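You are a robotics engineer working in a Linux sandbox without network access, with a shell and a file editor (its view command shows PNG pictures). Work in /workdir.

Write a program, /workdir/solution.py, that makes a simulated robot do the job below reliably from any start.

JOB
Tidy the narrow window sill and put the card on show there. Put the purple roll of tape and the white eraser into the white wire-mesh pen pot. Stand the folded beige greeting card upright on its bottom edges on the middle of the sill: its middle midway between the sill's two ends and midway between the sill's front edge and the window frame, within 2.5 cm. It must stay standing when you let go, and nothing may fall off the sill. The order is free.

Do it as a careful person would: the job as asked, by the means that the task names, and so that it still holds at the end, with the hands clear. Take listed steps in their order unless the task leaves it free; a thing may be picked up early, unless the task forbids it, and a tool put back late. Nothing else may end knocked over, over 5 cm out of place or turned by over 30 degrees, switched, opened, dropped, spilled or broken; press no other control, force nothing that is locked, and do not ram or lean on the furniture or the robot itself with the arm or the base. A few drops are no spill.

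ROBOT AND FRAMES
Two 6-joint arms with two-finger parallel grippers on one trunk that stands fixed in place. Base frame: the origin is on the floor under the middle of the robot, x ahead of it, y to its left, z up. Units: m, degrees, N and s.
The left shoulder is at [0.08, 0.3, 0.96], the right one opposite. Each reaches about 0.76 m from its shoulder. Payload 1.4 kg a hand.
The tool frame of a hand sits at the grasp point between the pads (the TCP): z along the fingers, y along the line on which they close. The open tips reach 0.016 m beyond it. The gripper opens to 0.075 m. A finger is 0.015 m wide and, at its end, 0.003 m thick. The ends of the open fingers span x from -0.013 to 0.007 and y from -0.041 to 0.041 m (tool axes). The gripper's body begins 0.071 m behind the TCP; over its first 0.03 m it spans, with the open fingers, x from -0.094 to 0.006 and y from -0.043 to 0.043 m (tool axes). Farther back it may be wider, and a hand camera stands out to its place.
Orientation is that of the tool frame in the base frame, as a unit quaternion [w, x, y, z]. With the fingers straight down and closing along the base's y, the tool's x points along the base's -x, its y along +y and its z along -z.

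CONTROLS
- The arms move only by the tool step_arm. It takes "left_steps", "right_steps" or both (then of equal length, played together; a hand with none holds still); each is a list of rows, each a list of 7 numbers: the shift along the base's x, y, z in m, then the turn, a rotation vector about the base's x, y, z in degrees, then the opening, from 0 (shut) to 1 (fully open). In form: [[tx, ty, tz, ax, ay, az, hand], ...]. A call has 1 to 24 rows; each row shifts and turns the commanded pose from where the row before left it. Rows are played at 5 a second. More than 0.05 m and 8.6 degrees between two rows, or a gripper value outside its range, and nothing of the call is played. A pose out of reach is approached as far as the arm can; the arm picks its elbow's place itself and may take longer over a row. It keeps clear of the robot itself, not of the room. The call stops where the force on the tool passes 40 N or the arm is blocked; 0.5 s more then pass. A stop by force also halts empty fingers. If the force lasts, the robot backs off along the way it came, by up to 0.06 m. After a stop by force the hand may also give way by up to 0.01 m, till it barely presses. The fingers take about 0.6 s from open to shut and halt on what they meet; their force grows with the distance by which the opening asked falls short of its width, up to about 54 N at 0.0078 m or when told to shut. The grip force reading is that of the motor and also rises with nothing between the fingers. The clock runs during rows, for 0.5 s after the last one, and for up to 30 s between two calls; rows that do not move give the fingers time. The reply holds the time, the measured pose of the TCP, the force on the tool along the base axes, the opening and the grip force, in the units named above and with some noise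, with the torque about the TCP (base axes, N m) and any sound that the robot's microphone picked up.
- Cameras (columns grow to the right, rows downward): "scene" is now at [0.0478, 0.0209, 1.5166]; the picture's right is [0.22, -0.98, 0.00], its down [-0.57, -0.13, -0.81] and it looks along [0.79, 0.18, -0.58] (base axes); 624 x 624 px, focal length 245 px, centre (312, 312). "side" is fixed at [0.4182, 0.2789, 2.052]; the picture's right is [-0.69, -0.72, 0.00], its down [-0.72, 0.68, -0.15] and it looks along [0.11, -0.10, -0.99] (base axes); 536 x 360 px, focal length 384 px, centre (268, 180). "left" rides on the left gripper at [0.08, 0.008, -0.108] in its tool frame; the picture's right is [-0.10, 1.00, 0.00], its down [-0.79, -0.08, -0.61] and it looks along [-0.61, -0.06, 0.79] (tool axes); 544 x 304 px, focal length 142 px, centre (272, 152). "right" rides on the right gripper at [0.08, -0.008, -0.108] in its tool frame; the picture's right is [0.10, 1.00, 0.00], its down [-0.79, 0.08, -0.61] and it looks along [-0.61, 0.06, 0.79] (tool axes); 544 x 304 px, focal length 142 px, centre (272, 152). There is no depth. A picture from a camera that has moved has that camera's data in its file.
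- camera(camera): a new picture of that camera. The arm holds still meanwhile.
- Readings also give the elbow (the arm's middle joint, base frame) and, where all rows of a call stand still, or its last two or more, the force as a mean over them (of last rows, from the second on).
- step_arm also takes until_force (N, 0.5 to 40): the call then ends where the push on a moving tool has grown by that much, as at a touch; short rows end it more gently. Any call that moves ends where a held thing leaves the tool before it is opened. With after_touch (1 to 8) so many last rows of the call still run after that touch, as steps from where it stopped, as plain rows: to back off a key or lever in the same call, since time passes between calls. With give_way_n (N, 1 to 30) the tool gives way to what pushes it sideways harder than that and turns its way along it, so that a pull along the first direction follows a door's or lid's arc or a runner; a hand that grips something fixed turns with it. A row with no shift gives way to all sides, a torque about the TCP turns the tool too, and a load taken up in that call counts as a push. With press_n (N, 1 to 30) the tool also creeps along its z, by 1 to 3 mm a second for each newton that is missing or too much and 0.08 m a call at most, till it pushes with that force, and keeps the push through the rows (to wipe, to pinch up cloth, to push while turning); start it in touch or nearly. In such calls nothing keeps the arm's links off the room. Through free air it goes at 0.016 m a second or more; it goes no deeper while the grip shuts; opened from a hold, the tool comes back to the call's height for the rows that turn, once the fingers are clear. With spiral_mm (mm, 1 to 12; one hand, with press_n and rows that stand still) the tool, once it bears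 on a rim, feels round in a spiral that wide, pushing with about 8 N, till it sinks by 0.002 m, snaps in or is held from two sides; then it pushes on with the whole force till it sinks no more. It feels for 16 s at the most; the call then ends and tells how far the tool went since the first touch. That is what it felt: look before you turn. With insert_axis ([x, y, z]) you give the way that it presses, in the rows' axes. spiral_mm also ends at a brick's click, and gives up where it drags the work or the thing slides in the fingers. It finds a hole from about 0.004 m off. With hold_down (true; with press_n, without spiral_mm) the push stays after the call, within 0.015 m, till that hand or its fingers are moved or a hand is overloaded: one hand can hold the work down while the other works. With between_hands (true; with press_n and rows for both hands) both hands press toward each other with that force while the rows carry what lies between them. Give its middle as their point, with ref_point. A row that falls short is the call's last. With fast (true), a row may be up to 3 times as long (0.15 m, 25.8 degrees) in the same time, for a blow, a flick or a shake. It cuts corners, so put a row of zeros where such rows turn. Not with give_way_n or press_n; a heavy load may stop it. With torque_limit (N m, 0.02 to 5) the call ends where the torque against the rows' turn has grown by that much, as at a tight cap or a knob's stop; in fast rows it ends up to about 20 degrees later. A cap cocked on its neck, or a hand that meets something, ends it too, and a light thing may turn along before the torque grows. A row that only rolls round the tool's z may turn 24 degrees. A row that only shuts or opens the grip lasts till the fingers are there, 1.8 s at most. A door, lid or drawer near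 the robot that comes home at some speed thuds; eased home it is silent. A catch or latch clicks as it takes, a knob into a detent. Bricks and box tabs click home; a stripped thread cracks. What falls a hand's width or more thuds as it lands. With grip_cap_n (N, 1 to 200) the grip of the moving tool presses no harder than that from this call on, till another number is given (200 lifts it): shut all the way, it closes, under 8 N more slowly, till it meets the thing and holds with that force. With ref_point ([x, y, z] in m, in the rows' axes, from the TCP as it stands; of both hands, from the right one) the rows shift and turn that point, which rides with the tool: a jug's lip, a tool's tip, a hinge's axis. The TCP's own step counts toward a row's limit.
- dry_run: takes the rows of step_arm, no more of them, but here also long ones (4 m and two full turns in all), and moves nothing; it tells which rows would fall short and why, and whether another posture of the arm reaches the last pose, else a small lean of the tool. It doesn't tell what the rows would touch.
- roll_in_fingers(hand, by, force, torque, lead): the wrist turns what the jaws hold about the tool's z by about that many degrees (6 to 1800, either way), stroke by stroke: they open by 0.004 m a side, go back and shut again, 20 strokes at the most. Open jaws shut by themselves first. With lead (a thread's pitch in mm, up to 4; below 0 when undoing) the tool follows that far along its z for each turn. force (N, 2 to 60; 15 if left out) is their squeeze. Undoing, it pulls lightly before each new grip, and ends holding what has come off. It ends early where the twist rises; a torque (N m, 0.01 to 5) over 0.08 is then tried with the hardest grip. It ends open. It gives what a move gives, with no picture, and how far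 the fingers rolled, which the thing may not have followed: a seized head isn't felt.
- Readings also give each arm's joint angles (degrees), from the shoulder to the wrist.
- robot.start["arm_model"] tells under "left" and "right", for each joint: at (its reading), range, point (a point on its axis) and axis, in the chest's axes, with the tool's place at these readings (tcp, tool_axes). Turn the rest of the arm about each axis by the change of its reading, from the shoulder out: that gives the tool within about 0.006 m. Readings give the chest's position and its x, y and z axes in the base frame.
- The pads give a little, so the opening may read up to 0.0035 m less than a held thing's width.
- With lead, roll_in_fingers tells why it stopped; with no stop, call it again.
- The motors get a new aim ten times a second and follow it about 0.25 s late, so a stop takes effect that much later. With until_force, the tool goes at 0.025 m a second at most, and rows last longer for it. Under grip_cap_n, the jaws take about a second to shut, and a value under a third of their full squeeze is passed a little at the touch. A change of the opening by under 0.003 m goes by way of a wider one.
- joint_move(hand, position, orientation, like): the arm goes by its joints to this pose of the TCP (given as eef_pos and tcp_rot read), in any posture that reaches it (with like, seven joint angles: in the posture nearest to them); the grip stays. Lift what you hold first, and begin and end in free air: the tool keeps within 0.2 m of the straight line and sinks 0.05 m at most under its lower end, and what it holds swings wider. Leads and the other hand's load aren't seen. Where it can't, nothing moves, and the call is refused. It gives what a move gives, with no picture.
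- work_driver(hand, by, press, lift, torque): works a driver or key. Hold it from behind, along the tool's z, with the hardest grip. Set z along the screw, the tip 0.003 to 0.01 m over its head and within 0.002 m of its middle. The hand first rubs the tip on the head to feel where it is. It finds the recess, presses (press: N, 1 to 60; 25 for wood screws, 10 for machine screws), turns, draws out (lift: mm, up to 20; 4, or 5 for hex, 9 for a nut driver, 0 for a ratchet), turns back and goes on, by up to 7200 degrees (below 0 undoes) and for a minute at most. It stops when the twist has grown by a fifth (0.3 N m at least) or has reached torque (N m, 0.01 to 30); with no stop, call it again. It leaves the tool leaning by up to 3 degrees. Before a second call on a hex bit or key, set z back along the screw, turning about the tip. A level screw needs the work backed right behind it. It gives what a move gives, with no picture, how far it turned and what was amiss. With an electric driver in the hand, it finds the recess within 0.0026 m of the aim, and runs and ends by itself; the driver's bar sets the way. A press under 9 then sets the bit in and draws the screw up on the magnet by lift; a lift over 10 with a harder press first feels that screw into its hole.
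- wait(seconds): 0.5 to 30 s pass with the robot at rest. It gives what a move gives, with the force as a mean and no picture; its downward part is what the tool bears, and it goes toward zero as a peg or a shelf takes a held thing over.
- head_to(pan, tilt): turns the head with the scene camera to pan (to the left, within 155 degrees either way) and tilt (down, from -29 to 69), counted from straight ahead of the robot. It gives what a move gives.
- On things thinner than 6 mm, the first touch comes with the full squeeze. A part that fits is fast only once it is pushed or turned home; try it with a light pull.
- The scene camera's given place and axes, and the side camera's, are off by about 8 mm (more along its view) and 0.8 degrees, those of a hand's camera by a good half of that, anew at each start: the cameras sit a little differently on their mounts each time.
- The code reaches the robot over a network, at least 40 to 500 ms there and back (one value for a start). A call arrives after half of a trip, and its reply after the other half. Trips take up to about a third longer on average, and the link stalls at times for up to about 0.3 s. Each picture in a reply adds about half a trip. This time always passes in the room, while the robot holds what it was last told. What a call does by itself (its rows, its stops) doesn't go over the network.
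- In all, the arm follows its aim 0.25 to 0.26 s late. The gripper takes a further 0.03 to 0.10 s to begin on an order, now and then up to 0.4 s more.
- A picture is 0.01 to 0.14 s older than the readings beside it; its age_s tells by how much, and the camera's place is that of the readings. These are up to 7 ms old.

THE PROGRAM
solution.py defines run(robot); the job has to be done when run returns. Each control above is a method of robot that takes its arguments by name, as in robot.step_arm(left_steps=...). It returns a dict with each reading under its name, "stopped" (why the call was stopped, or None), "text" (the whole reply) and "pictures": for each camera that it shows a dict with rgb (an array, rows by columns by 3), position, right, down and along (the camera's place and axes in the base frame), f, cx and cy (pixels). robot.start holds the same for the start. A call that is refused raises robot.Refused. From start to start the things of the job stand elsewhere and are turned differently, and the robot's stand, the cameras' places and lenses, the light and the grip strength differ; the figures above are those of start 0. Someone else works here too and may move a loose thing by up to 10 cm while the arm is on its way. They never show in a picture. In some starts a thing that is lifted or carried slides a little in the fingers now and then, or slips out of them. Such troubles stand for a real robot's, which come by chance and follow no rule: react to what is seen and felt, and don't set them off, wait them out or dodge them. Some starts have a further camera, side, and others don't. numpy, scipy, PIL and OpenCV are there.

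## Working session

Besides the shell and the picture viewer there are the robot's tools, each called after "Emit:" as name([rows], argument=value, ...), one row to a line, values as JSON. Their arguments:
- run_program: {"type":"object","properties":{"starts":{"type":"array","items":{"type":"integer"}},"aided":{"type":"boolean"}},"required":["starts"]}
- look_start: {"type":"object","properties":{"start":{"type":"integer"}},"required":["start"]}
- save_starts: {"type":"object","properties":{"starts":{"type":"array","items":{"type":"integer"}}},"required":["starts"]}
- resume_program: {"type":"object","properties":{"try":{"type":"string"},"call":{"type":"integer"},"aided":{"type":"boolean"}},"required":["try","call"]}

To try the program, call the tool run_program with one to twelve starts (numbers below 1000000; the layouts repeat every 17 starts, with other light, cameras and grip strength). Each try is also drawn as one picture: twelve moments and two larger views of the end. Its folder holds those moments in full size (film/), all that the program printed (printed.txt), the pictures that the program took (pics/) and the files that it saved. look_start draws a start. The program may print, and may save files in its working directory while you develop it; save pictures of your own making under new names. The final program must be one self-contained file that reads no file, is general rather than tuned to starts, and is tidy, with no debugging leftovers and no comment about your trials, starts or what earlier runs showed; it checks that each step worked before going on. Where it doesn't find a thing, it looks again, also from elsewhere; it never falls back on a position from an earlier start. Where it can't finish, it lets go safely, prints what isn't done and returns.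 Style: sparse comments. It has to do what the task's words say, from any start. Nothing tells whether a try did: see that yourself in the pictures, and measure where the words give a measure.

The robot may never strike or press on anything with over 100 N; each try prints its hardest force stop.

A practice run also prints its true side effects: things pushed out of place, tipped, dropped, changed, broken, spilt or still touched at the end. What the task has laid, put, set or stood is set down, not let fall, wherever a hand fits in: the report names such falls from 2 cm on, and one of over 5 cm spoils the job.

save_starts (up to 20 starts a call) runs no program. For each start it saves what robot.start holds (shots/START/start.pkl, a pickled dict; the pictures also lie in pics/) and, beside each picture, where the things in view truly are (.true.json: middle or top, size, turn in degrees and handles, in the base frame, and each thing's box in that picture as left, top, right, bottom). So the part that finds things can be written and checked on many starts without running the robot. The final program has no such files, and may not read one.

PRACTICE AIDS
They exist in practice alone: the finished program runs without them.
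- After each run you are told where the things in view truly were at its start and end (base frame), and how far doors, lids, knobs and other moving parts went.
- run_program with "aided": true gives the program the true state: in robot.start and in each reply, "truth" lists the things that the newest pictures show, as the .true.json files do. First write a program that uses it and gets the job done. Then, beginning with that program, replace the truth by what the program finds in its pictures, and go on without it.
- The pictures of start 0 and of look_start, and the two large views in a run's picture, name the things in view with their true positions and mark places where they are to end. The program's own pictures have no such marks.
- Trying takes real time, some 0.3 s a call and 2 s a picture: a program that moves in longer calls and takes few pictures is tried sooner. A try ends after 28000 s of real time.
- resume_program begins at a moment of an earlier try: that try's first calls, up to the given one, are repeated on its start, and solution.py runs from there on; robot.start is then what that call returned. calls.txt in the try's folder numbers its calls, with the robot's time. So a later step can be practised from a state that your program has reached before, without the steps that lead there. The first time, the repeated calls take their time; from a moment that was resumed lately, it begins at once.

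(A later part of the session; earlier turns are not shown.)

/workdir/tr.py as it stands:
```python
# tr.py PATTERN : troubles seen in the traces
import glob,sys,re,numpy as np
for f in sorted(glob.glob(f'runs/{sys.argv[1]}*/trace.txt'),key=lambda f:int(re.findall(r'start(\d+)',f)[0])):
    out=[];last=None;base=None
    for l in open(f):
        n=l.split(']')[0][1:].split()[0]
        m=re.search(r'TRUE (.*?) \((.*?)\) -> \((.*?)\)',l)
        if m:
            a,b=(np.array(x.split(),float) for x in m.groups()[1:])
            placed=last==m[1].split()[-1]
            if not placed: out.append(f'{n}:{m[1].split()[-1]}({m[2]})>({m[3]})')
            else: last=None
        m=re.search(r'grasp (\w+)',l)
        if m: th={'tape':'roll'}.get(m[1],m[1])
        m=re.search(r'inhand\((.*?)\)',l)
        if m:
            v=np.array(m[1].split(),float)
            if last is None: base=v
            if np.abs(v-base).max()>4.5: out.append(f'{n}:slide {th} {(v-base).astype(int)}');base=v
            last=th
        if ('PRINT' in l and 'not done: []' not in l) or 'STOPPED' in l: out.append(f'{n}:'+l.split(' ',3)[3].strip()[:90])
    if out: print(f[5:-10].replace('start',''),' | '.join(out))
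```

Emit:
run_program(starts=[31,1000,1001,1002,1003,1004,1005,1006,1007,1008,1009,1010], aided=true)

```text
start 31: the program ran to its end; ended at 220 s after 103 calls; force stops 0; side effects: none; picture: runs/014_start31/film.png
truly, at the start (base frame, m): washi tape roll middle [0.582, -0.123, 0.96], turned -23.0 degrees; pen pot middle [0.562, 0.223, 0.999], turned -64.0 degrees; eraser middle [0.557, 0.038, 0.956], turned 115.0 degrees; greeting card middle [0.519, -0.473, 1.024], turned 90.0 degrees; window sill top [0.55, 0.0, 0.95], turned -90.0 degrees; rubber stamp middle [0.55, 0.343, 0.989], turned 90.0 degrees
truly, at the end (base frame, m): washi tape roll middle [0.556, 0.225, 0.964], turned -13.0 degrees; pen pot middle [0.562, 0.223, 0.999], turned -64.0 degrees; eraser middle [0.562, 0.225, 0.98], turned 180.0 degrees; greeting card middle [0.555, 0.0, 1.024], turned 91.0 degrees; window sill top [0.55, 0.0, 0.95], turned -90.0 degrees; rubber stamp middle [0.55, 0.343, 0.989], turned 90.0 degrees
truly, parts that move: window handle turns from 0 (shut) to 90 (open) degrees: 0 at the start, 0 to 0 on the way, 0 at the end
not done: []

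start 1000: the program ran to its end; ended at 219 s after 101 calls; force stops 0; side effects: none; picture: runs/014_start1000/film.png
truly, at the start (base frame, m): washi tape roll middle [0.582, -0.123, 0.96], turned -23.0 degrees; pen pot middle [0.562, 0.223, 0.999], turned -64.0 degrees; eraser middle [0.557, 0.038, 0.956], turned 115.0 degrees; greeting card middle [0.519, -0.473, 1.024], turned 90.0 degrees; window sill top [0.55, 0.0, 0.95], turned -90.0 degrees; rubber stamp middle [0.55, 0.343, 0.989], turned 90.0 degrees
truly, at the end (base frame, m): washi tape roll middle [0.56, 0.224, 0.964], turned -11.0 degrees; pen pot middle [0.562, 0.223, 0.999], turned -64.0 degrees; eraser middle [0.563, 0.226, 0.98], turned -177.0 degrees; greeting card middle [0.558, 0.001, 1.024], turned 90.0 degrees; window sill top [0.55, 0.0, 0.95], turned -90.0 degrees; rubber stamp middle [0.55, 0.343, 0.989], turned 90.0 degrees
truly, parts that move: window handle turns from 0 (shut) to 90 (open) degrees: 0 at the start, 0 to 0 on the way, 0 at the end
not done: []

start 1001: the program ran to its end; ended at 138 s after 69 calls; force stops 0; side effects: none; picture: runs/014_start1001/film.png
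truly, at the start (base frame, m): washi tape roll middle [0.606, 0.146, 0.96], turned -79.0 degrees; pen pot middle [0.529, 0.435, 0.999], turned -35.0 degrees; eraser middle [0.503, 0.221, 0.956], turned -94.0 degrees; greeting card middle [0.566, -0.14, 1.024], turned 90.0 degrees; window sill top [0.55, 0.0, 0.95], turned -90.0 degrees; rubber stamp middle [0.55, 0.535, 0.989], turned 90.0 degrees
truly, at the end (base frame, m): washi tape roll middle [0.527, 0.434, 0.964], turned -81.0 degrees; pen pot middle [0.529, 0.435, 0.999], turned -35.0 degrees; eraser middle [0.527, 0.433, 0.98], turned 7.0 degrees; greeting card middle [0.548, 0.007, 1.024], turned 91.0 degrees; window sill top [0.55, 0.0, 0.95], turned -90.0 degrees; rubber stamp middle [0.55, 0.535, 0.989], turned 90.0 degrees
truly, parts that move: window handle turns from 0 (shut) to 90 (open) degrees: 0 at the start, 0 to 0 on the way, 0 at the end
not done: []

start 1002: the program ran to its end; ended at 129 s after 77 calls; force stops 0; side effects: none; picture: runs/014_start1002/film.png
truly, at the start (base frame, m): washi tape roll middle [0.575, 0.085, 0.96], turned -127.0 degrees; pen pot middle [0.581, 0.432, 0.999], turned 35.0 degrees; eraser middle [0.602, 0.285, 0.956], turned 101.0 degrees; greeting card middle [0.603, -0.078, 1.024], turned 90.0 degrees; window sill top [0.6, 0.1, 0.95], turned -90.0 degrees; rubber stamp middle [0.6, 0.554, 0.989], turned 90.0 degrees
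truly, at the end (base frame, m): washi tape roll middle [0.579, 0.431, 0.964], turned -127.0 degrees; pen pot middle [0.581, 0.432, 0.999], turned 35.0 degrees; eraser middle [0.578, 0.431, 0.98], turned 90.0 degrees; greeting card middle [0.602, 0.1, 1.024], turned 90.0 degrees; window sill top [0.6, 0.1, 0.95], turned -90.0 degrees; rubber stamp middle [0.6, 0.554, 0.989], turned 90.0 degrees
truly, parts that move: window handle turns from 0 (shut) to 90 (open) degrees: 0 at the start, 0 to 0 on the way, 0 at the end
not done: []

start 1003: the program ran to its end; ended at 129 s after 77 calls; force stops 0; side effects: none; picture: runs/014_start1003/film.png
truly, at the start (base frame, m): washi tape roll middle [0.638, 0.103, 0.96], turned 34.0 degrees; pen pot middle [0.58, 0.496, 0.999], turned 178.0 degrees; eraser middle [0.648, 0.334, 0.956], turned -178.0 degrees; greeting card middle [0.628, -0.104, 1.024], turned 90.0 degrees; window sill top [0.6, 0.05, 0.95], turned -90.0 degrees; rubber stamp middle [0.6, 0.629, 0.989], turned 90.0 degrees
truly, at the end (base frame, m): washi tape roll middle [0.578, 0.497, 0.964], turned 34.0 degrees; pen pot middle [0.58, 0.496, 0.999], turned 178.0 degrees; eraser middle [0.583, 0.497, 0.98], turned 177.0 degrees; greeting card middle [0.601, 0.05, 1.024], turned 90.0 degrees; window sill top [0.6, 0.05, 0.95], turned -90.0 degrees; rubber stamp middle [0.6, 0.629, 0.989], turned 90.0 degrees
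truly, parts that move: window handle turns from 0 (shut) to 90 (open) degrees: 0 at the start, 0 to 0 on the way, 0 at the end
not done: []

start 1004: the program ran to its end; ended at 164 s after 90 calls; force stops 0; side effects: none; picture: runs/014_start1004/film.png
truly, at the start (base frame, m): washi tape roll middle [0.594, 0.036, 0.96], turned 81.0 degrees; pen pot middle [0.572, 0.345, 0.999], turned -133.0 degrees; eraser middle [0.574, 0.187, 0.956], turned -118.0 degrees; greeting card middle [0.518, -0.148, 1.024], turned 90.0 degrees; window sill top [0.55, 0.05, 0.95], turned -90.0 degrees; rubber stamp middle [0.55, 0.488, 0.989], turned 90.0 degrees
truly, at the end (base frame, m): washi tape roll middle [0.567, 0.35, 0.964], turned 79.0 degrees; pen pot middle [0.572, 0.345, 0.999], turned -133.0 degrees; eraser middle [0.559, 0.354, 0.985], turned -27.0 degrees; greeting card middle [0.554, 0.044, 1.024], turned 90.0 degrees; window sill top [0.55, 0.05, 0.95], turned -90.0 degrees; rubber stamp middle [0.55, 0.488, 0.989], turned 90.0 degrees
truly, parts that move: window handle turns from 0 (shut) to 90 (open) degrees: 0 at the start, 0 to 0 on the way, 0 at the end
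not done: []

start 1005: the program ran to its end; ended at 122 s after 67 calls; force stops 0; side effects: none; picture: runs/014_start1005/film.png
truly, at the start (base frame, m): washi tape roll middle [0.574, 0.05, 0.96], turned -12.0 degrees; pen pot middle [0.559, 0.389, 0.999], turned 174.0 degrees; eraser middle [0.579, 0.135, 0.956], turned -18.0 degrees; greeting card middle [0.562, -0.241, 1.024], turned 90.0 degrees; window sill top [0.55, 0.05, 0.95], turned -90.0 degrees; rubber stamp middle [0.55, 0.501, 0.989], turned 90.0 degrees
truly, at the end (base frame, m): washi tape roll middle [0.558, 0.39, 0.964], turned -12.0 degrees; pen pot middle [0.559, 0.389, 0.999], turned 174.0 degrees; eraser middle [0.561, 0.39, 0.98], turned -1.0 degrees; greeting card middle [0.552, 0.048, 1.024], turned 90.0 degrees; window sill top [0.55, 0.05, 0.95], turned -90.0 degrees; rubber stamp middle [0.55, 0.501, 0.989], turned 90.0 degrees
truly, parts that move: window handle turns from 0 (shut) to 90 (open) degrees: 0 at the start, 0 to 0 on the way, 0 at the end
not done: []

start 1006: the program ran to its end; ended at 130 s after 70 calls; force stops 0; side effects: none; picture: runs/014_start1006/film.png
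truly, at the start (base frame, m): washi tape roll middle [0.559, 0.003, 0.96], turned -5.0 degrees; pen pot middle [0.591, 0.338, 0.999], turned -22.0 degrees; eraser middle [0.594, 0.217, 0.956], turned 139.0 degrees; greeting card middle [0.567, -0.171, 1.024], turned 90.0 degrees; window sill top [0.55, 0.05, 0.95], turned -90.0 degrees; rubber stamp middle [0.55, 0.509, 0.989], turned 90.0 degrees
truly, at the end (base frame, m): washi tape roll middle [0.591, 0.339, 0.964], turned -9.0 degrees; pen pot middle [0.591, 0.338, 0.999], turned -22.0 degrees; eraser middle [0.59, 0.342, 0.98], turned 175.0 degrees; greeting card middle [0.551, 0.051, 1.024], turned 91.0 degrees; window sill top [0.55, 0.05, 0.95], turned -90.0 degrees; rubber stamp middle [0.55, 0.509, 0.989], turned 90.0 degrees
truly, parts that move: window handle turns from 0 (shut) to 90 (open) degrees: 0 at the start, 0 to 0 on the way, 0 at the end
not done: []

start 1007: the program ran to its end; ended at 115 s after 62 calls; force stops 0; side effects: none; picture: runs/014_start1007/film.png
truly, at the start (base frame, m): washi tape roll middle [0.498, -0.022, 0.96], turned -74.0 degrees; pen pot middle [0.484, 0.235, 0.999], turned -176.0 degrees; eraser middle [0.51, 0.074, 0.956], turned -173.0 degrees; greeting card middle [0.521, -0.26, 1.024], turned 90.0 degrees; window sill top [0.5, 0.0, 0.95], turned -90.0 degrees; rubber stamp middle [0.5, 0.36, 0.989], turned 90.0 degrees
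truly, at the end (base frame, m): washi tape roll middle [0.488, 0.236, 0.964], turned -74.0 degrees; pen pot middle [0.484, 0.235, 0.999], turned -176.0 degrees; eraser middle [0.482, 0.237, 0.98], turned 180.0 degrees; greeting card middle [0.504, -0.001, 1.024], turned 91.0 degrees; window sill top [0.5, 0.0, 0.95], turned -90.0 degrees; rubber stamp middle [0.5, 0.36, 0.989], turned 90.0 degrees
truly, parts that move: window handle turns from 0 (shut) to 90 (open) degrees: 0 at the start, 0 to 0 on the way, 0 at the end
not done: []

start 1008: the program ran to its end; ended at 124 s after 69 calls; force stops 0; side effects: none; picture: runs/014_start1008/film.png
truly, at the start (base frame, m): washi tape roll middle [0.542, 0.166, 0.96], turned -50.0 degrees; pen pot middle [0.563, 0.511, 0.999], turned -165.0 degrees; eraser middle [0.607, 0.306, 0.956], turned 124.0 degrees; greeting card middle [0.532, 0.022, 1.024], turned 90.0 degrees; window sill top [0.55, 0.1, 0.95], turned -90.0 degrees; rubber stamp middle [0.55, 0.661, 0.989], turned 90.0 degrees
truly, at the end (base frame, m): washi tape roll middle [0.549, 0.515, 0.964], turned -45.0 degrees; pen pot middle [0.563, 0.511, 0.999], turned -165.0 degrees; eraser middle [0.565, 0.516, 0.98], turned 159.0 degrees; greeting card middle [0.548, 0.101, 1.024], turned 91.0 degrees; window sill top [0.55, 0.1, 0.95], turned -90.0 degrees; rubber stamp middle [0.55, 0.661, 0.989], turned 90.0 degrees
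truly, parts that move: window handle turns from 0 (shut) to 90 (open) degrees: 0 at the start, 0 to 0 on the way, 0 at the end
not done: []

start 1009: the program ran to its end; ended at 171 s after 89 calls; force stops 0; side effects: none; picture: runs/014_start1009/film.png
truly, at the start (base frame, m): washi tape roll middle [0.614, 0.164, 0.96], turned 105.0 degrees; pen pot middle [0.594, 0.352, 0.999], turned 137.0 degrees; eraser middle [0.533, 0.249, 0.956], turned -176.0 degrees; greeting card middle [0.568, -0.159, 1.024], turned 90.0 degrees; window sill top [0.55, 0.0, 0.95], turned -90.0 degrees; rubber stamp middle [0.55, 0.544, 0.989], turned 90.0 degrees
truly, at the end (base frame, m): washi tape roll middle [0.596, 0.352, 0.964], turned 110.0 degrees; pen pot middle [0.594, 0.352, 0.999], turned 137.0 degrees; eraser middle [0.594, 0.352, 0.98], turned -180.0 degrees; greeting card middle [0.55, 0.003, 1.024], turned 91.0 degrees; window sill top [0.55, 0.0, 0.95], turned -90.0 degrees; rubber stamp middle [0.55, 0.544, 0.989], turned 90.0 degrees
truly, parts that move: window handle turns from 0 (shut) to 90 (open) degrees: 0 at the start, 0 to 0 on the way, 0 at the end
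the fingers missed the card
not done: []

start 1010: the program ran to its end; ended at 125 s after 69 calls; force stops 0; side effects: none; picture: runs/014_start1010/film.png
truly, at the start (base frame, m): washi tape roll middle [0.489, 0.203, 0.96], turned 114.0 degrees; pen pot middle [0.53, 0.408, 0.999], turned 2.0 degrees; eraser middle [0.541, 0.257, 0.956], turned -88.0 degrees; greeting card middle [0.489, -0.215, 1.024], turned 90.0 degrees; window sill top [0.5, 0.05, 0.95], turned -90.0 degrees; rubber stamp middle [0.5, 0.597, 0.989], turned 90.0 degrees
truly, at the end (base frame, m): washi tape roll middle [0.53, 0.409, 0.964], turned 115.0 degrees; pen pot middle [0.53, 0.408, 0.999], turned 2.0 degrees; eraser middle [0.536, 0.409, 0.98], turned -89.0 degrees; greeting card middle [0.503, 0.044, 1.024], turned 90.0 degrees; window sill top [0.5, 0.05, 0.95], turned -90.0 degrees; rubber stamp middle [0.5, 0.597, 0.989], turned 90.0 degrees
truly, parts that move: window handle turns from 0 (shut) to 90 (open) degrees: 0 at the start, 0 to 0 on the way, 0 at the end
not done: []
```

```bash
cd /workdir && python tr.py 014 | cut -c1-600; python sl.py 014; grep -v locate runs/014_start1009/trace.txt | grep -A45 "grasp card" | head -60 | cut -c1-170
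```

```text
014_31 17:roll(32 -123 10)>(31 -126 10) | 21:slide roll [ 1 -6  0] | 23:slide roll [-1  6  1] | 96:slide card [ 6 -2  0]
014_1000 19:roll(32 -123 10)>(31 -130 10) | 23:slide roll [-1 -5  0] | 27:slide roll [-1  5 -1] | 40:eraser(7 38 6)>(10 39 6) | 66:slide card [ 1 -5  2] | 90:slide card [-1 -7  0]
014_1001 35:eraser(-47 221 6)>(-44 224 6) | 56:card(16 -140 74)>(21 -136 75)
014_1002 63:card(3 -178 74)>(8 -175 74)
014_1003 21:slide roll [ 5 -2  0] | 24:slide roll [-6  4 -2] | 64:card(28 -154 74)>(33 -149 76)
014_1004 32:eraser(24 137 6)>(30 137 6) | 34:slide eraser [ 3 -7 -1] | 41:roll(19 297 14)>(17 300 14) | 82:slide card [1 5 0]
014_1005 52:card(12 -291 74)>(16 -288 74)
014_1006 11:roll(9 -47 10)>(24 41 10) | 37:eraser(44 167 6)>(43 171 6) | 55:card(17 -221 74)>(20 -221 74) | 63:slide card [-1  6  2]
014_1007 31:eraser(10 74 6)>(10 71 6) | 48:card(21 -260 74)>(24 -258 74)
014_1008 8:roll(-8 66 10)>(51 29 10) | 40:slide eraser [0 8 1] | 43:slide eraser [ 5 -4 -4] | 46:roll(8 412 14)>(-1 415 14)
014_1009 8:roll(64 164 10)>(54 224 10) | 57:card(18 -159 74)>(23 -158 74) | 60:the fingers missed the card | 74:card(23 -158 74)>(27 -155 74)
014_1010 55:card(-11 -265 74)>(-8 -263 74) | 58:slide card [-4  0  5]
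014_start31 washi  [ 21  -1 -10   5] tilt [21  1] w [18.  0.] | greeti [94 -4 -7  9] tilt [96 -2] w [91.  0.]
014_start1000 washi  [25  0 -9  6] tilt [23  1] w [20.  0.] | eraser [42  8  4  1] tilt [42 -5] w [41.  0.] | greeti [94 -3 -7  8] tilt [93 -2] w [87.  0.]
014_start1010 washi  [22  0  9  0] tilt [17 -1] w [15.  0.]
[48 83] grasp card (-0 -133 105)(-53 65)(44) room 15
[49 90] move l (36 353 147)(0 45)(44) (-108 -108 105)(-13 55)(44) miss (3.7 -0.4 -0.3) (-0.3 -0.3) 
[50 90] look left (-102 -111 103)(-14 54)(44) eye z 102
[50 90]   find card (18 -161)(2) 1.23  err(0 -2)(2)
[50 90] grasp card (-2 -138 105)(-56 65)(44) room 14
[51 94] move l (-102 -111 103)(-14 54)(44) (-32 -93 105)(-56 65)(44) miss (0.6 -0.2 0.4) (0.2 -0.0) 
[52 94] look left (-33 -94 104)(-56 65)(44) eye z 78
[52 94]   find card (23 -157)(2) 1.28  err(5 2)(2)
[52 94] grasp card (3 -135 105)(-56 70)(44) room 23
[53 96] move l (-33 -94 104)(-56 65)(44) (-27 -89 105)(-56 70)(44) miss (1.9 0.2 -3.9) (-0.1 -0.5) 
[54 97] move l (-27 -89 105)(-56 70)(44) miss (-1.5 -0.9 0.9) (-0.2 0.1) 
[55 100] move l (3 -135 105)(-56 70)(44) miss (1.3 1.6 3.1) (0.0 0.5) 
[56 101] move l (3 -135 105)(-56 70)(44) miss (-0.5 -0.4 2.1) (-0.1 0.2) 
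[57 105] TRUE greeting card (18 -159 74) -> (23 -158 74) yaw 92.0 {'tilt': 0, 'foot_top_z': [0.95, 1.099], 'handles': [[0.6, -0.156, 1.09]]}
[57 105] fingers 0 w 0.1 58.2 (4 -136 105)(-56 70)(0)
[58 106] fingers 0 w 0.1 58.0 (4 -136 105)(-56 70)(0)
[59 108] fingers 44 w 43.9 0.1 (4 -136 104)(-56 70)(44)
[60 111] move l (3 -135 105)(-56 70)(44) (-27 -89 105)(-56 70)(44) miss (0.5 -0.2 -4.2) (0.2 -0.7) 
[60 111] PRINT the fingers missed the card
[61 116] move l (-27 -89 101)(-56 69)(75) (-233 321 129)(0 30)(75) miss (0.9 0.4 7.2) (-0.2 0.7) 
[62 119] move l (-303 421 -111)(20 0)(75) miss (4.0 1.0 -4.1) (-0.1 -0.5) 
[64 120]   find card (21 -157)(1) 1.24  err(-2 1)(-1)
[64 120]   find stamp (5 548)(0) 1.06  err(5 4)(0)
[64 120]   find pen pot (45 352)(0) 0.47  err(1 1)(0)
[64 120]   find tape roll None 0.00 LOW 
[64 120]   find eraser (-52 593)(-71) 0.14 LOW err(-95 241)(-71)
[64 120] grasp card (0 -135 105)(-56 65)(44) room 15
[65 126] move l (-233 321 129)(0 30)(75) miss (3.1 1.7 0.7) (0.2 0.0) 
[67 132] move l (-230 323 130)(0 30)(44) (-72 -117 125)(-14 60)(44) miss (2.7 2.8 2.2) (-0.0 -0.4) 
[68 133] move l (-72 -117 125)(-14 60)(44) miss (0.7 -0.9 -2.0) (-0.0 -0.0) 
[69 133] look left (-72 -118 124)(-14 60)(44) eye z 109
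[69 133]   find card (25 -160)(2) 1.29  err(2 -2)(-0)
[69 133] grasp card (4 -137 105)(-56 70)(44) room 23
[70 137] move l (-72 -118 124)(-14 60)(44) (-26 -92 105)(-56 70)(44) miss (1.2 0.2 2.8) (0.2 0.1) 
[71 138] move l (-26 -92 105)(-56 70)(44) miss (0.5 -0.8 1.0) (-0.1 0.2) 
[72 138] look left (-27 -91 106)(-56 70)(44) eye z 66
[72 138]   find card (26 -156)(2) 1.26  err(3 2)(-0)
[72 138] grasp card (7 -136 105)(-56 70)(44) room 20
[73 142] move l (7 -136 105)(-56 70)(44) miss (2.3 1.5 -0.4) (-0.3 -0.2) 
[74 146] TRUE greeting card (23 -158 74) -> (27 -155 74) yaw 93.0 {'tilt': 0, 'foot_top_z': [0.95, 1.099], 'handles': [[0.604, -0.154, 1.09]]}
[74 146] fingers 0 w 0.8 14.8 (9 -135 105)(-56 70)(0)
[75 147] fingers 0 w 0.8 14.5 (9 -135 105)(-56 70)(0)
[76 149] move l (7 -136 117)(-56 70)(44) miss (-0.3 -0.9 -3.2) (0.0 0.0) w 0.8 inhand(-3 3 0)
[77 154] move l (7 -136 114)(-56 70)(44) (-17 23 117)(-58 70)(44) miss (-0.1 -0.6 1.6) (0.3 -0.1) w 0.8 inhand(-5 -0 1)
[78 154] look left (-19 20 119)(-58 70)(1) eye z 80
[79 155] move l (-17 23 117)(-58 70)(44) miss (1.7 0.3 1.5) (-0.1 0.1) w 0.8 inhand(-5 3 1)
[80 156] move l (-17 23 117)(-58 70)(44) miss (-0.5 -0.5 -3.5) (-0.1 -0.3) w 0.8 inhand(-3 3 2)
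[81 157] move l (-17 23 117)(-58 70)(44) miss (-0.7 1.3 -0.6) (0.0 -0.2) w 0.8 inhand(-4 2 1)
[82 158] move l (-17 23 103)(-58 70)(44) miss (-0.1 -0.7 2.8) (-0.1 0.4) w 0.8 inhand(-3 4 2)
[83 160] TRUE greeting card (27 -155 74) -> (0 3 74) yaw 91.0 {'tilt': 0, 'foot_top_z': [0.95, 1.098], 'handles': [[0.577, 0.003, 1.09]]}
[83 160] fingers 22 w 21.7 0.0 (-17 22 106)(-58 70)(22)
[84 161] fingers 44 w 43.8 0.1 (-17 22 105)(-58 71)(44)
[85 163] move l (-47 70 108)(-58 70)(44) miss (0.8 -0.6 6.3) (-0.1 1.0) 
[86 167] move l (-46 69 114)(-58 71)(75) (-231 321 130)(0 30)(75) miss (1.8 0.2 -3.2) (0.3 -0.9) 
[87 169] move l (-301 421 -110)(20 0)(75) miss (2.0 0.8 1.3) (-0.2 0.4) 
[89 170]   find card (-1 2)(2) 1.23  err(-1 -1)(1)
[89 170]   find stamp (6 548)(0) 1.05  err(6 4)(0)
[89 170]   find pen pot (45 353)(0) 0.47  err(1 1)(0)
[89 170]   find tape roll None 0.00 LOW 
[89 170]   find eraser (-40 593)(-22) 0.15 LOW err(-84 241)(-22)
```

```bash
cd /workdir && grep -v locate runs/014_start1004/trace.txt | cut -c1-150 | sed -n '8,125p'
```

```text
[5 12] move l (-223 269 133)(0 30)(75) miss (1.9 -1.9 -1.3) (-0.1 0.1) 
[6 14] move l (-221 268 132)(-0 30)(75) (-130 169 150)(0 30)(75) miss (-0.5 3.1 0.1) (-0.1 0.0) 
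[7 14] look left (-138 172 147)(0 30)(75) eye z 198
[7 14]   find card (-32 -197)(-1) 1.31  err(-0 1)(-1)
[7 14]   find stamp (-5 434)(0) 1.29  err(-5 -4)(0)
[7 14]   find pen pot (22 295)(0) 0.63  err(-0 -0)(0)
[7 14]   find tape roll (41 -14)(0) 0.72  err(-3 0)(0)
[7 14]   find eraser (24 136)(62) 0.77  err(-0 -1)(-0)
[7 14] grasp tape roll (37 -14 16)(0 55)(62) room 14
[8 19] move l (-138 172 147)(0 30)(62) (12 -14 116)(0 55)(62) miss (3.0 1.5 3.7) (-0.0 0.2) 
[9 20] move l (12 -14 116)(0 55)(62) miss (0.3 -0.5 -2.5) (0.2 -0.3) 
[10 20] look left (11 -13 110)(0 54)(62) eye z 104
[10 20]   find card (-32 -197)(-1) 1.07  err(-0 1)(-1)
[10 20]   find tape roll (43 -13)(0) 0.87  err(-1 1)(0)
[10 20]   find eraser (23 138)(62) 0.53  err(-1 1)(-0)
[10 20] grasp tape roll (39 -13 16)(0 58)(62) room 15
[11 22] move l (11 -13 110)(0 54)(62) (26 -13 58)(0 58)(62) miss (-0.2 0.0 0.6) (-0.0 -0.1) 
[11 22] grasp tape roll (39 -13 16)(0 58)(62) room 15
[12 24] move l (39 -13 24)(0 58)(62) miss (0.5 -0.0 2.5) (0.3 0.4) 
[13 25] move l (39 -13 16)(0 58)(62) miss (0.4 -0.0 -1.1) (-0.0 0.0) 
[14 28] fingers 0 w 41.0 25.4 (40 -13 14)(-0 58)(0)
[15 29] move l (39 -13 28)(0 58)(62) miss (-1.4 1.7 -9.1) (-0.4 -0.9) w 41.0 inhand(0 -3 0)
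[16 33] move l (38 -11 18)(-0 57)(54) (20 175 62)(0 55)(54) (20 175 47)(0 55)(54) miss (0.8 -1.3 9.6) (0.1 0.4) w 41.0 inhand(1 -2 4)
[17 38] move l (21 173 138)(0 55)(54) (18 295 138)(0 55)(54) miss (0.2 0.4 -3.0) (0.1 -0.2) w 41.0 inhand(3 -1 4)
[18 38] look left (20 295 137)(-0 55)(41) eye z 129
[18 38]   find stamp (-3 438)(0) 1.07  err(-3 -1)(0)
[18 38]   find pen pot (19 296)(0) 0.49  err(-3 2)(0)
[18 38]   find eraser (23 140)(63) 0.64  err(-1 3)(1)
[19 41] move l (20 295 137)(-0 55)(54) (15 296 138)(0 55)(54) miss (0.9 -1.6 0.2) (-0.0 0.1) w 41.0 inhand(1 -1 0)
[20 41] look left (15 296 137)(-0 55)(41) eye z 129
[20 41]   find stamp (-2 438)(0) 1.12  err(-2 0)(0)
[20 41]   find pen pot (19 297)(0) 0.50  err(-3 2)(0)
[20 41]   find eraser (23 140)(63) 0.65  err(-1 3)(1)
[21 43] move l (15 297 120)(0 55)(54) miss (-0.1 2.2 2.2) (0.2 -0.0) w 41.0 inhand(1 -2 1)
[22 45] TRUE washi tape roll (44 -14 10) -> (19 297 14) yaw 81.0 {'tilt': 0, 'foot_top_z': [0.954, 0.974]}
[22 45] heard: thud
[22 45] fingers 54 w 54.1 0.1 (15 298 121)(0 55)(54)
[23 47] move l (15 297 143)(0 55)(54) miss (1.6 1.5 2.5) (-0.1 0.5) 
[24 47] look left (16 299 145)(-0 55)(54) eye z 136
[24 47]   find pen pot (20 296)(0) 0.49  err(-2 1)(0)
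[24 47]   find tape roll None 0.00 LOW 
[24 47] grasp eraser (21 136 15)(51 45)(62) room 14
[26 54] move l (16 299 160)(-0 55)(62) (1 121 105)(-0 55)(62) (1 121 65)(38 40)(62) miss (0.3 0.3 1.3) (-0.2 -0.1) 
[27 54] look left (2 120 65)(38 40)(62) eye z 94
[27 54]   find pen pot (1 253)(0) 0.12 LOW err(-21 -42)(0)
[27 54]   find eraser (24 137)(62) 0.72  err(0 0)(-0)
[27 54] grasp eraser (22 134 15)(50 45)(62) room 17
[28 57] move l (2 120 65)(38 40)(62) (-3 105 40)(50 45)(62) miss (0.4 -1.1 1.7) (0.2 -0.3) 
[29 57] look left (-3 104 41)(50 44)(62) eye z 58
[29 57]   find pen pot (-30 208)(0) 0.08 LOW err(-52 -87)(0)
[29 57]   find eraser (24 134)(-120) 0.61  err(-0 -3)(-2)
[29 57] grasp eraser (21 131 15)(48 45)(62) room 19
[30 59] move l (21 131 23)(48 45)(62) miss (0.2 2.2 -0.6) (0.3 0.2) 
[31 60] move l (21 131 15)(48 45)(62) miss (-0.2 -1.6 1.0) (-0.0 0.1) 
[32 63] TRUE eraser (24 137 6) -> (30 137 6) yaw -133.0 {'tilt': 1, 'foot_top_z': [0.95, 0.962]}
[32 63] fingers 0 w 21.0 24.8 (22 127 19)(48 45)(0)
[33 65] move l (21 131 27)(48 45)(62) miss (-0.2 -1.4 -1.7) (-0.2 -0.6) w 21.0 inhand(5 4 -3)
[34 70] move l (21 130 26)(48 44)(34) (21 176 30)(0 45)(34) miss (-1.6 -0.7 -3.1) (0.6 -0.8) w 21.0 inhand(8 -3 -4)
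[35 75] move l (19 176 117)(0 45)(34) (16 296 138)(0 45)(34) miss (4.3 1.6 1.0) (-0.4 0.2) w 21.0 inhand(9 -3 -3)
[36 76] move l (16 296 138)(0 45)(34) miss (0.2 0.7 -2.9) (0.1 -0.4) w 21.0 inhand(9 0 -4)
[37 76] look left (17 298 135)(0 45)(21) eye z 152
[37 76]   find stamp (-2 437)(0) 1.17  err(-2 -1)(0)
[37 76]   find pen pot (21 295)(0) 0.47  err(-1 0)(0)
[38 78] move l (17 298 135)(0 45)(34) (17 295 138)(0 45)(34) miss (-1.4 -0.6 1.3) (-0.2 0.2) w 21.0 inhand(7 -0 -4)
[39 78] look left (15 295 139)(-0 45)(21) eye z 155
[39 78]   find stamp (-2 438)(0) 1.17  err(-2 -0)(0)
[39 78]   find pen pot (21 296)(0) 0.51  err(-1 1)(0)
[40 80] move l (17 296 119)(0 45)(34) miss (0.7 0.2 1.6) (-0.2 0.0) w 21.0 inhand(8 -3 -4)
[41 82] TRUE washi tape roll (19 297 14) -> (17 300 14) yaw 79.0 {'tilt': 0, 'foot_top_z': [0.954, 0.974]}
[41 82] TRUE eraser (30 137 6) -> (9 304 35) yaw -27.0 {'tilt': 115, 'foot_top_z': [0.954, 1.015]}
[41 82] fingers 34 w 33.9 0.0 (17 296 119)(-0 45)(34)
[42 84] move l (17 296 143)(0 45)(34) miss (2.6 0.4 4.9) (-0.0 0.5) 
[43 84] look left (19 295 148)(-0 46)(34) eye z 163
[43 84]   find pen pot (21 296)(0) 0.44  err(-1 1)(0)
[43 84]   find eraser (20 252)(-0) 0.03 LOW err(11 -52)(27)
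[43 84] grasp card (-52 -174 105)(-58 65)(44) room 23
[44 89] move l (19 295 148)(-0 46)(44) (-124 -155 105)(-15 55)(44) miss (1.6 -0.6 0.3) (-0.2 -0.1) 
[45 89] look left (-129 -151 103)(-15 55)(44) eye z 96
[45 89]   find card (-33 -196)(0) 1.31  err(-1 2)(0)
[45 89] grasp card (-53 -174 105)(-58 65)(44) room 23
[46 93] move l (-129 -151 103)(-15 55)(44) (-82 -127 105)(-58 65)(44) miss (0.3 0.6 -3.0) (0.5 -0.6) 
[47 94] move l (-82 -127 105)(-58 65)(44) miss (0.4 -1.3 0.7) (-0.2 0.3) 
[48 94] look left (-82 -125 106)(-58 65)(44) eye z 73
[48 94]   find card (-32 -192)(0) 1.21  err(0 6)(0)
[48 94] grasp card (-50 -172 105)(-58 65)(44) room 23
[49 98] move l (-50 -172 105)(-58 65)(44) miss (0.4 -1.4 4.1) (-0.6 0.6) 
[50 98] move l (-50 -172 105)(-58 65)(44) miss (0.2 0.1 0.8) (0.1 -0.2) 
[51 102] fingers 0 w 0.3 46.8 (-49 -172 104)(-57 65)(0)
[52 103] fingers 0 w 0.3 47.1 (-49 -172 104)(-57 65)(0)
[53 104] move l (-50 -172 117)(-58 65)(44) miss (0.9 1.0 -2.5) (0.4 -0.3) w 0.3 inhand(-4 -6 1)
[54 108] move l (-49 -171 115)(-57 65)(44) (-17 23 117)(-58 65)(44) miss (3.2 -0.9 1.5) (0.1 0.0) w 0.3 inhand(-2 -8 4)
[55 109] move l (-17 23 117)(-58 65)(44) miss (-0.9 0.6 -0.8) (-0.2 0.0) w 0.3 inhand(-2 -8 4)
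[56 109] look left (-18 28 117)(-58 65)(0) eye z 85
[57 110] move l (-17 23 117)(-58 65)(44) miss (-0.5 -0.2 1.1) (-0.1 0.2) w 0.3 inhand(-3 -10 2)
[58 111] move l (-17 23 103)(-58 65)(44) miss (0.3 -0.8 0.4) (-0.1 0.1) w 0.3 inhand(-2 -9 3)
[59 113] TRUE greeting card (-32 -198 74) -> (1 -11 74) yaw 90.0 {'tilt': 0, 'foot_top_z': [0.95, 1.098], 'handles': [[0.578, 0.04, 1.09]]}
[59 113] fingers 22 w 22.2 0.0 (-16 23 103)(-58 65)(22)
[60 114] fingers 44 w 44.3 0.1 (-17 22 103)(-58 65)(44)
[61 116] move l (-47 70 108)(-58 65)(44) miss (3.0 -0.2 2.0) (0.2 0.2) 
[62 119] move l (-44 69 110)(-58 65)(75) (-233 269 137)(0 30)(75) miss (-1.8 0.3 3.3) (-0.7 0.4) 
[63 122] move l (-303 369 -103)(20 0)(75) miss (3.3 0.6 -4.5) (0.4 -0.5) 
[65 123]   find card (-1 -12)(1) 1.14  err(-2 -1)(1)
[65 123]   find stamp (-3 436)(0) 1.09  err(-3 -2)(0)
[65 123]   find pen pot (23 294)(0) 0.39  err(1 -1)(0)
[65 123]   find tape roll None 0.00 LOW 
[65 123]   find eraser (77 424)(-93) 0.17 LOW err(68 120)(-66)
[65 123] grasp card (-21 11 105)(-57 65)(44) room 23
[66 129] move l (-233 269 137)(0 30)(75) miss (4.8 1.1 0.7) (-0.2 0.2) 
[67 133] move l (-229 271 137)(-0 30)(44) (-93 29 105)(-14 55)(44) miss (-1.6 3.3 -1.3) (0.2 -0.9) 
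[68 133] look left (-97 31 104)(-14 54)(44) eye z 98
[68 133]   find card (-2 -5)(1) 1.23  err(-3 7)(1)
[68 133] grasp card (-22 18 105)(-57 65)(44) room 23
[69 136] move l (-97 31 104)(-14 54)(44) (-52 64 105)(-57 65)(44) miss (2.6 -0.4 1.5) (0.3 0.3) 
[70 137] move l (-52 64 105)(-57 65)(44) miss (0.8 -1.7 0.4) (-0.4 -0.1) 
[71 137] look left (-50 58 105)(-57 65)(44) eye z 74
[71 137]   find card (0 -7)(-1) 1.25  err(-1 5)(-1)
[71 137] grasp card (-21 19 105)(-59 65)(44) room 23
[72 139] move l (-50 58 105)(-57 65)(44) (-49 66 105)(-59 65)(44) miss (-0.3 -1.3 1.4) (0.1 0.1) 
```

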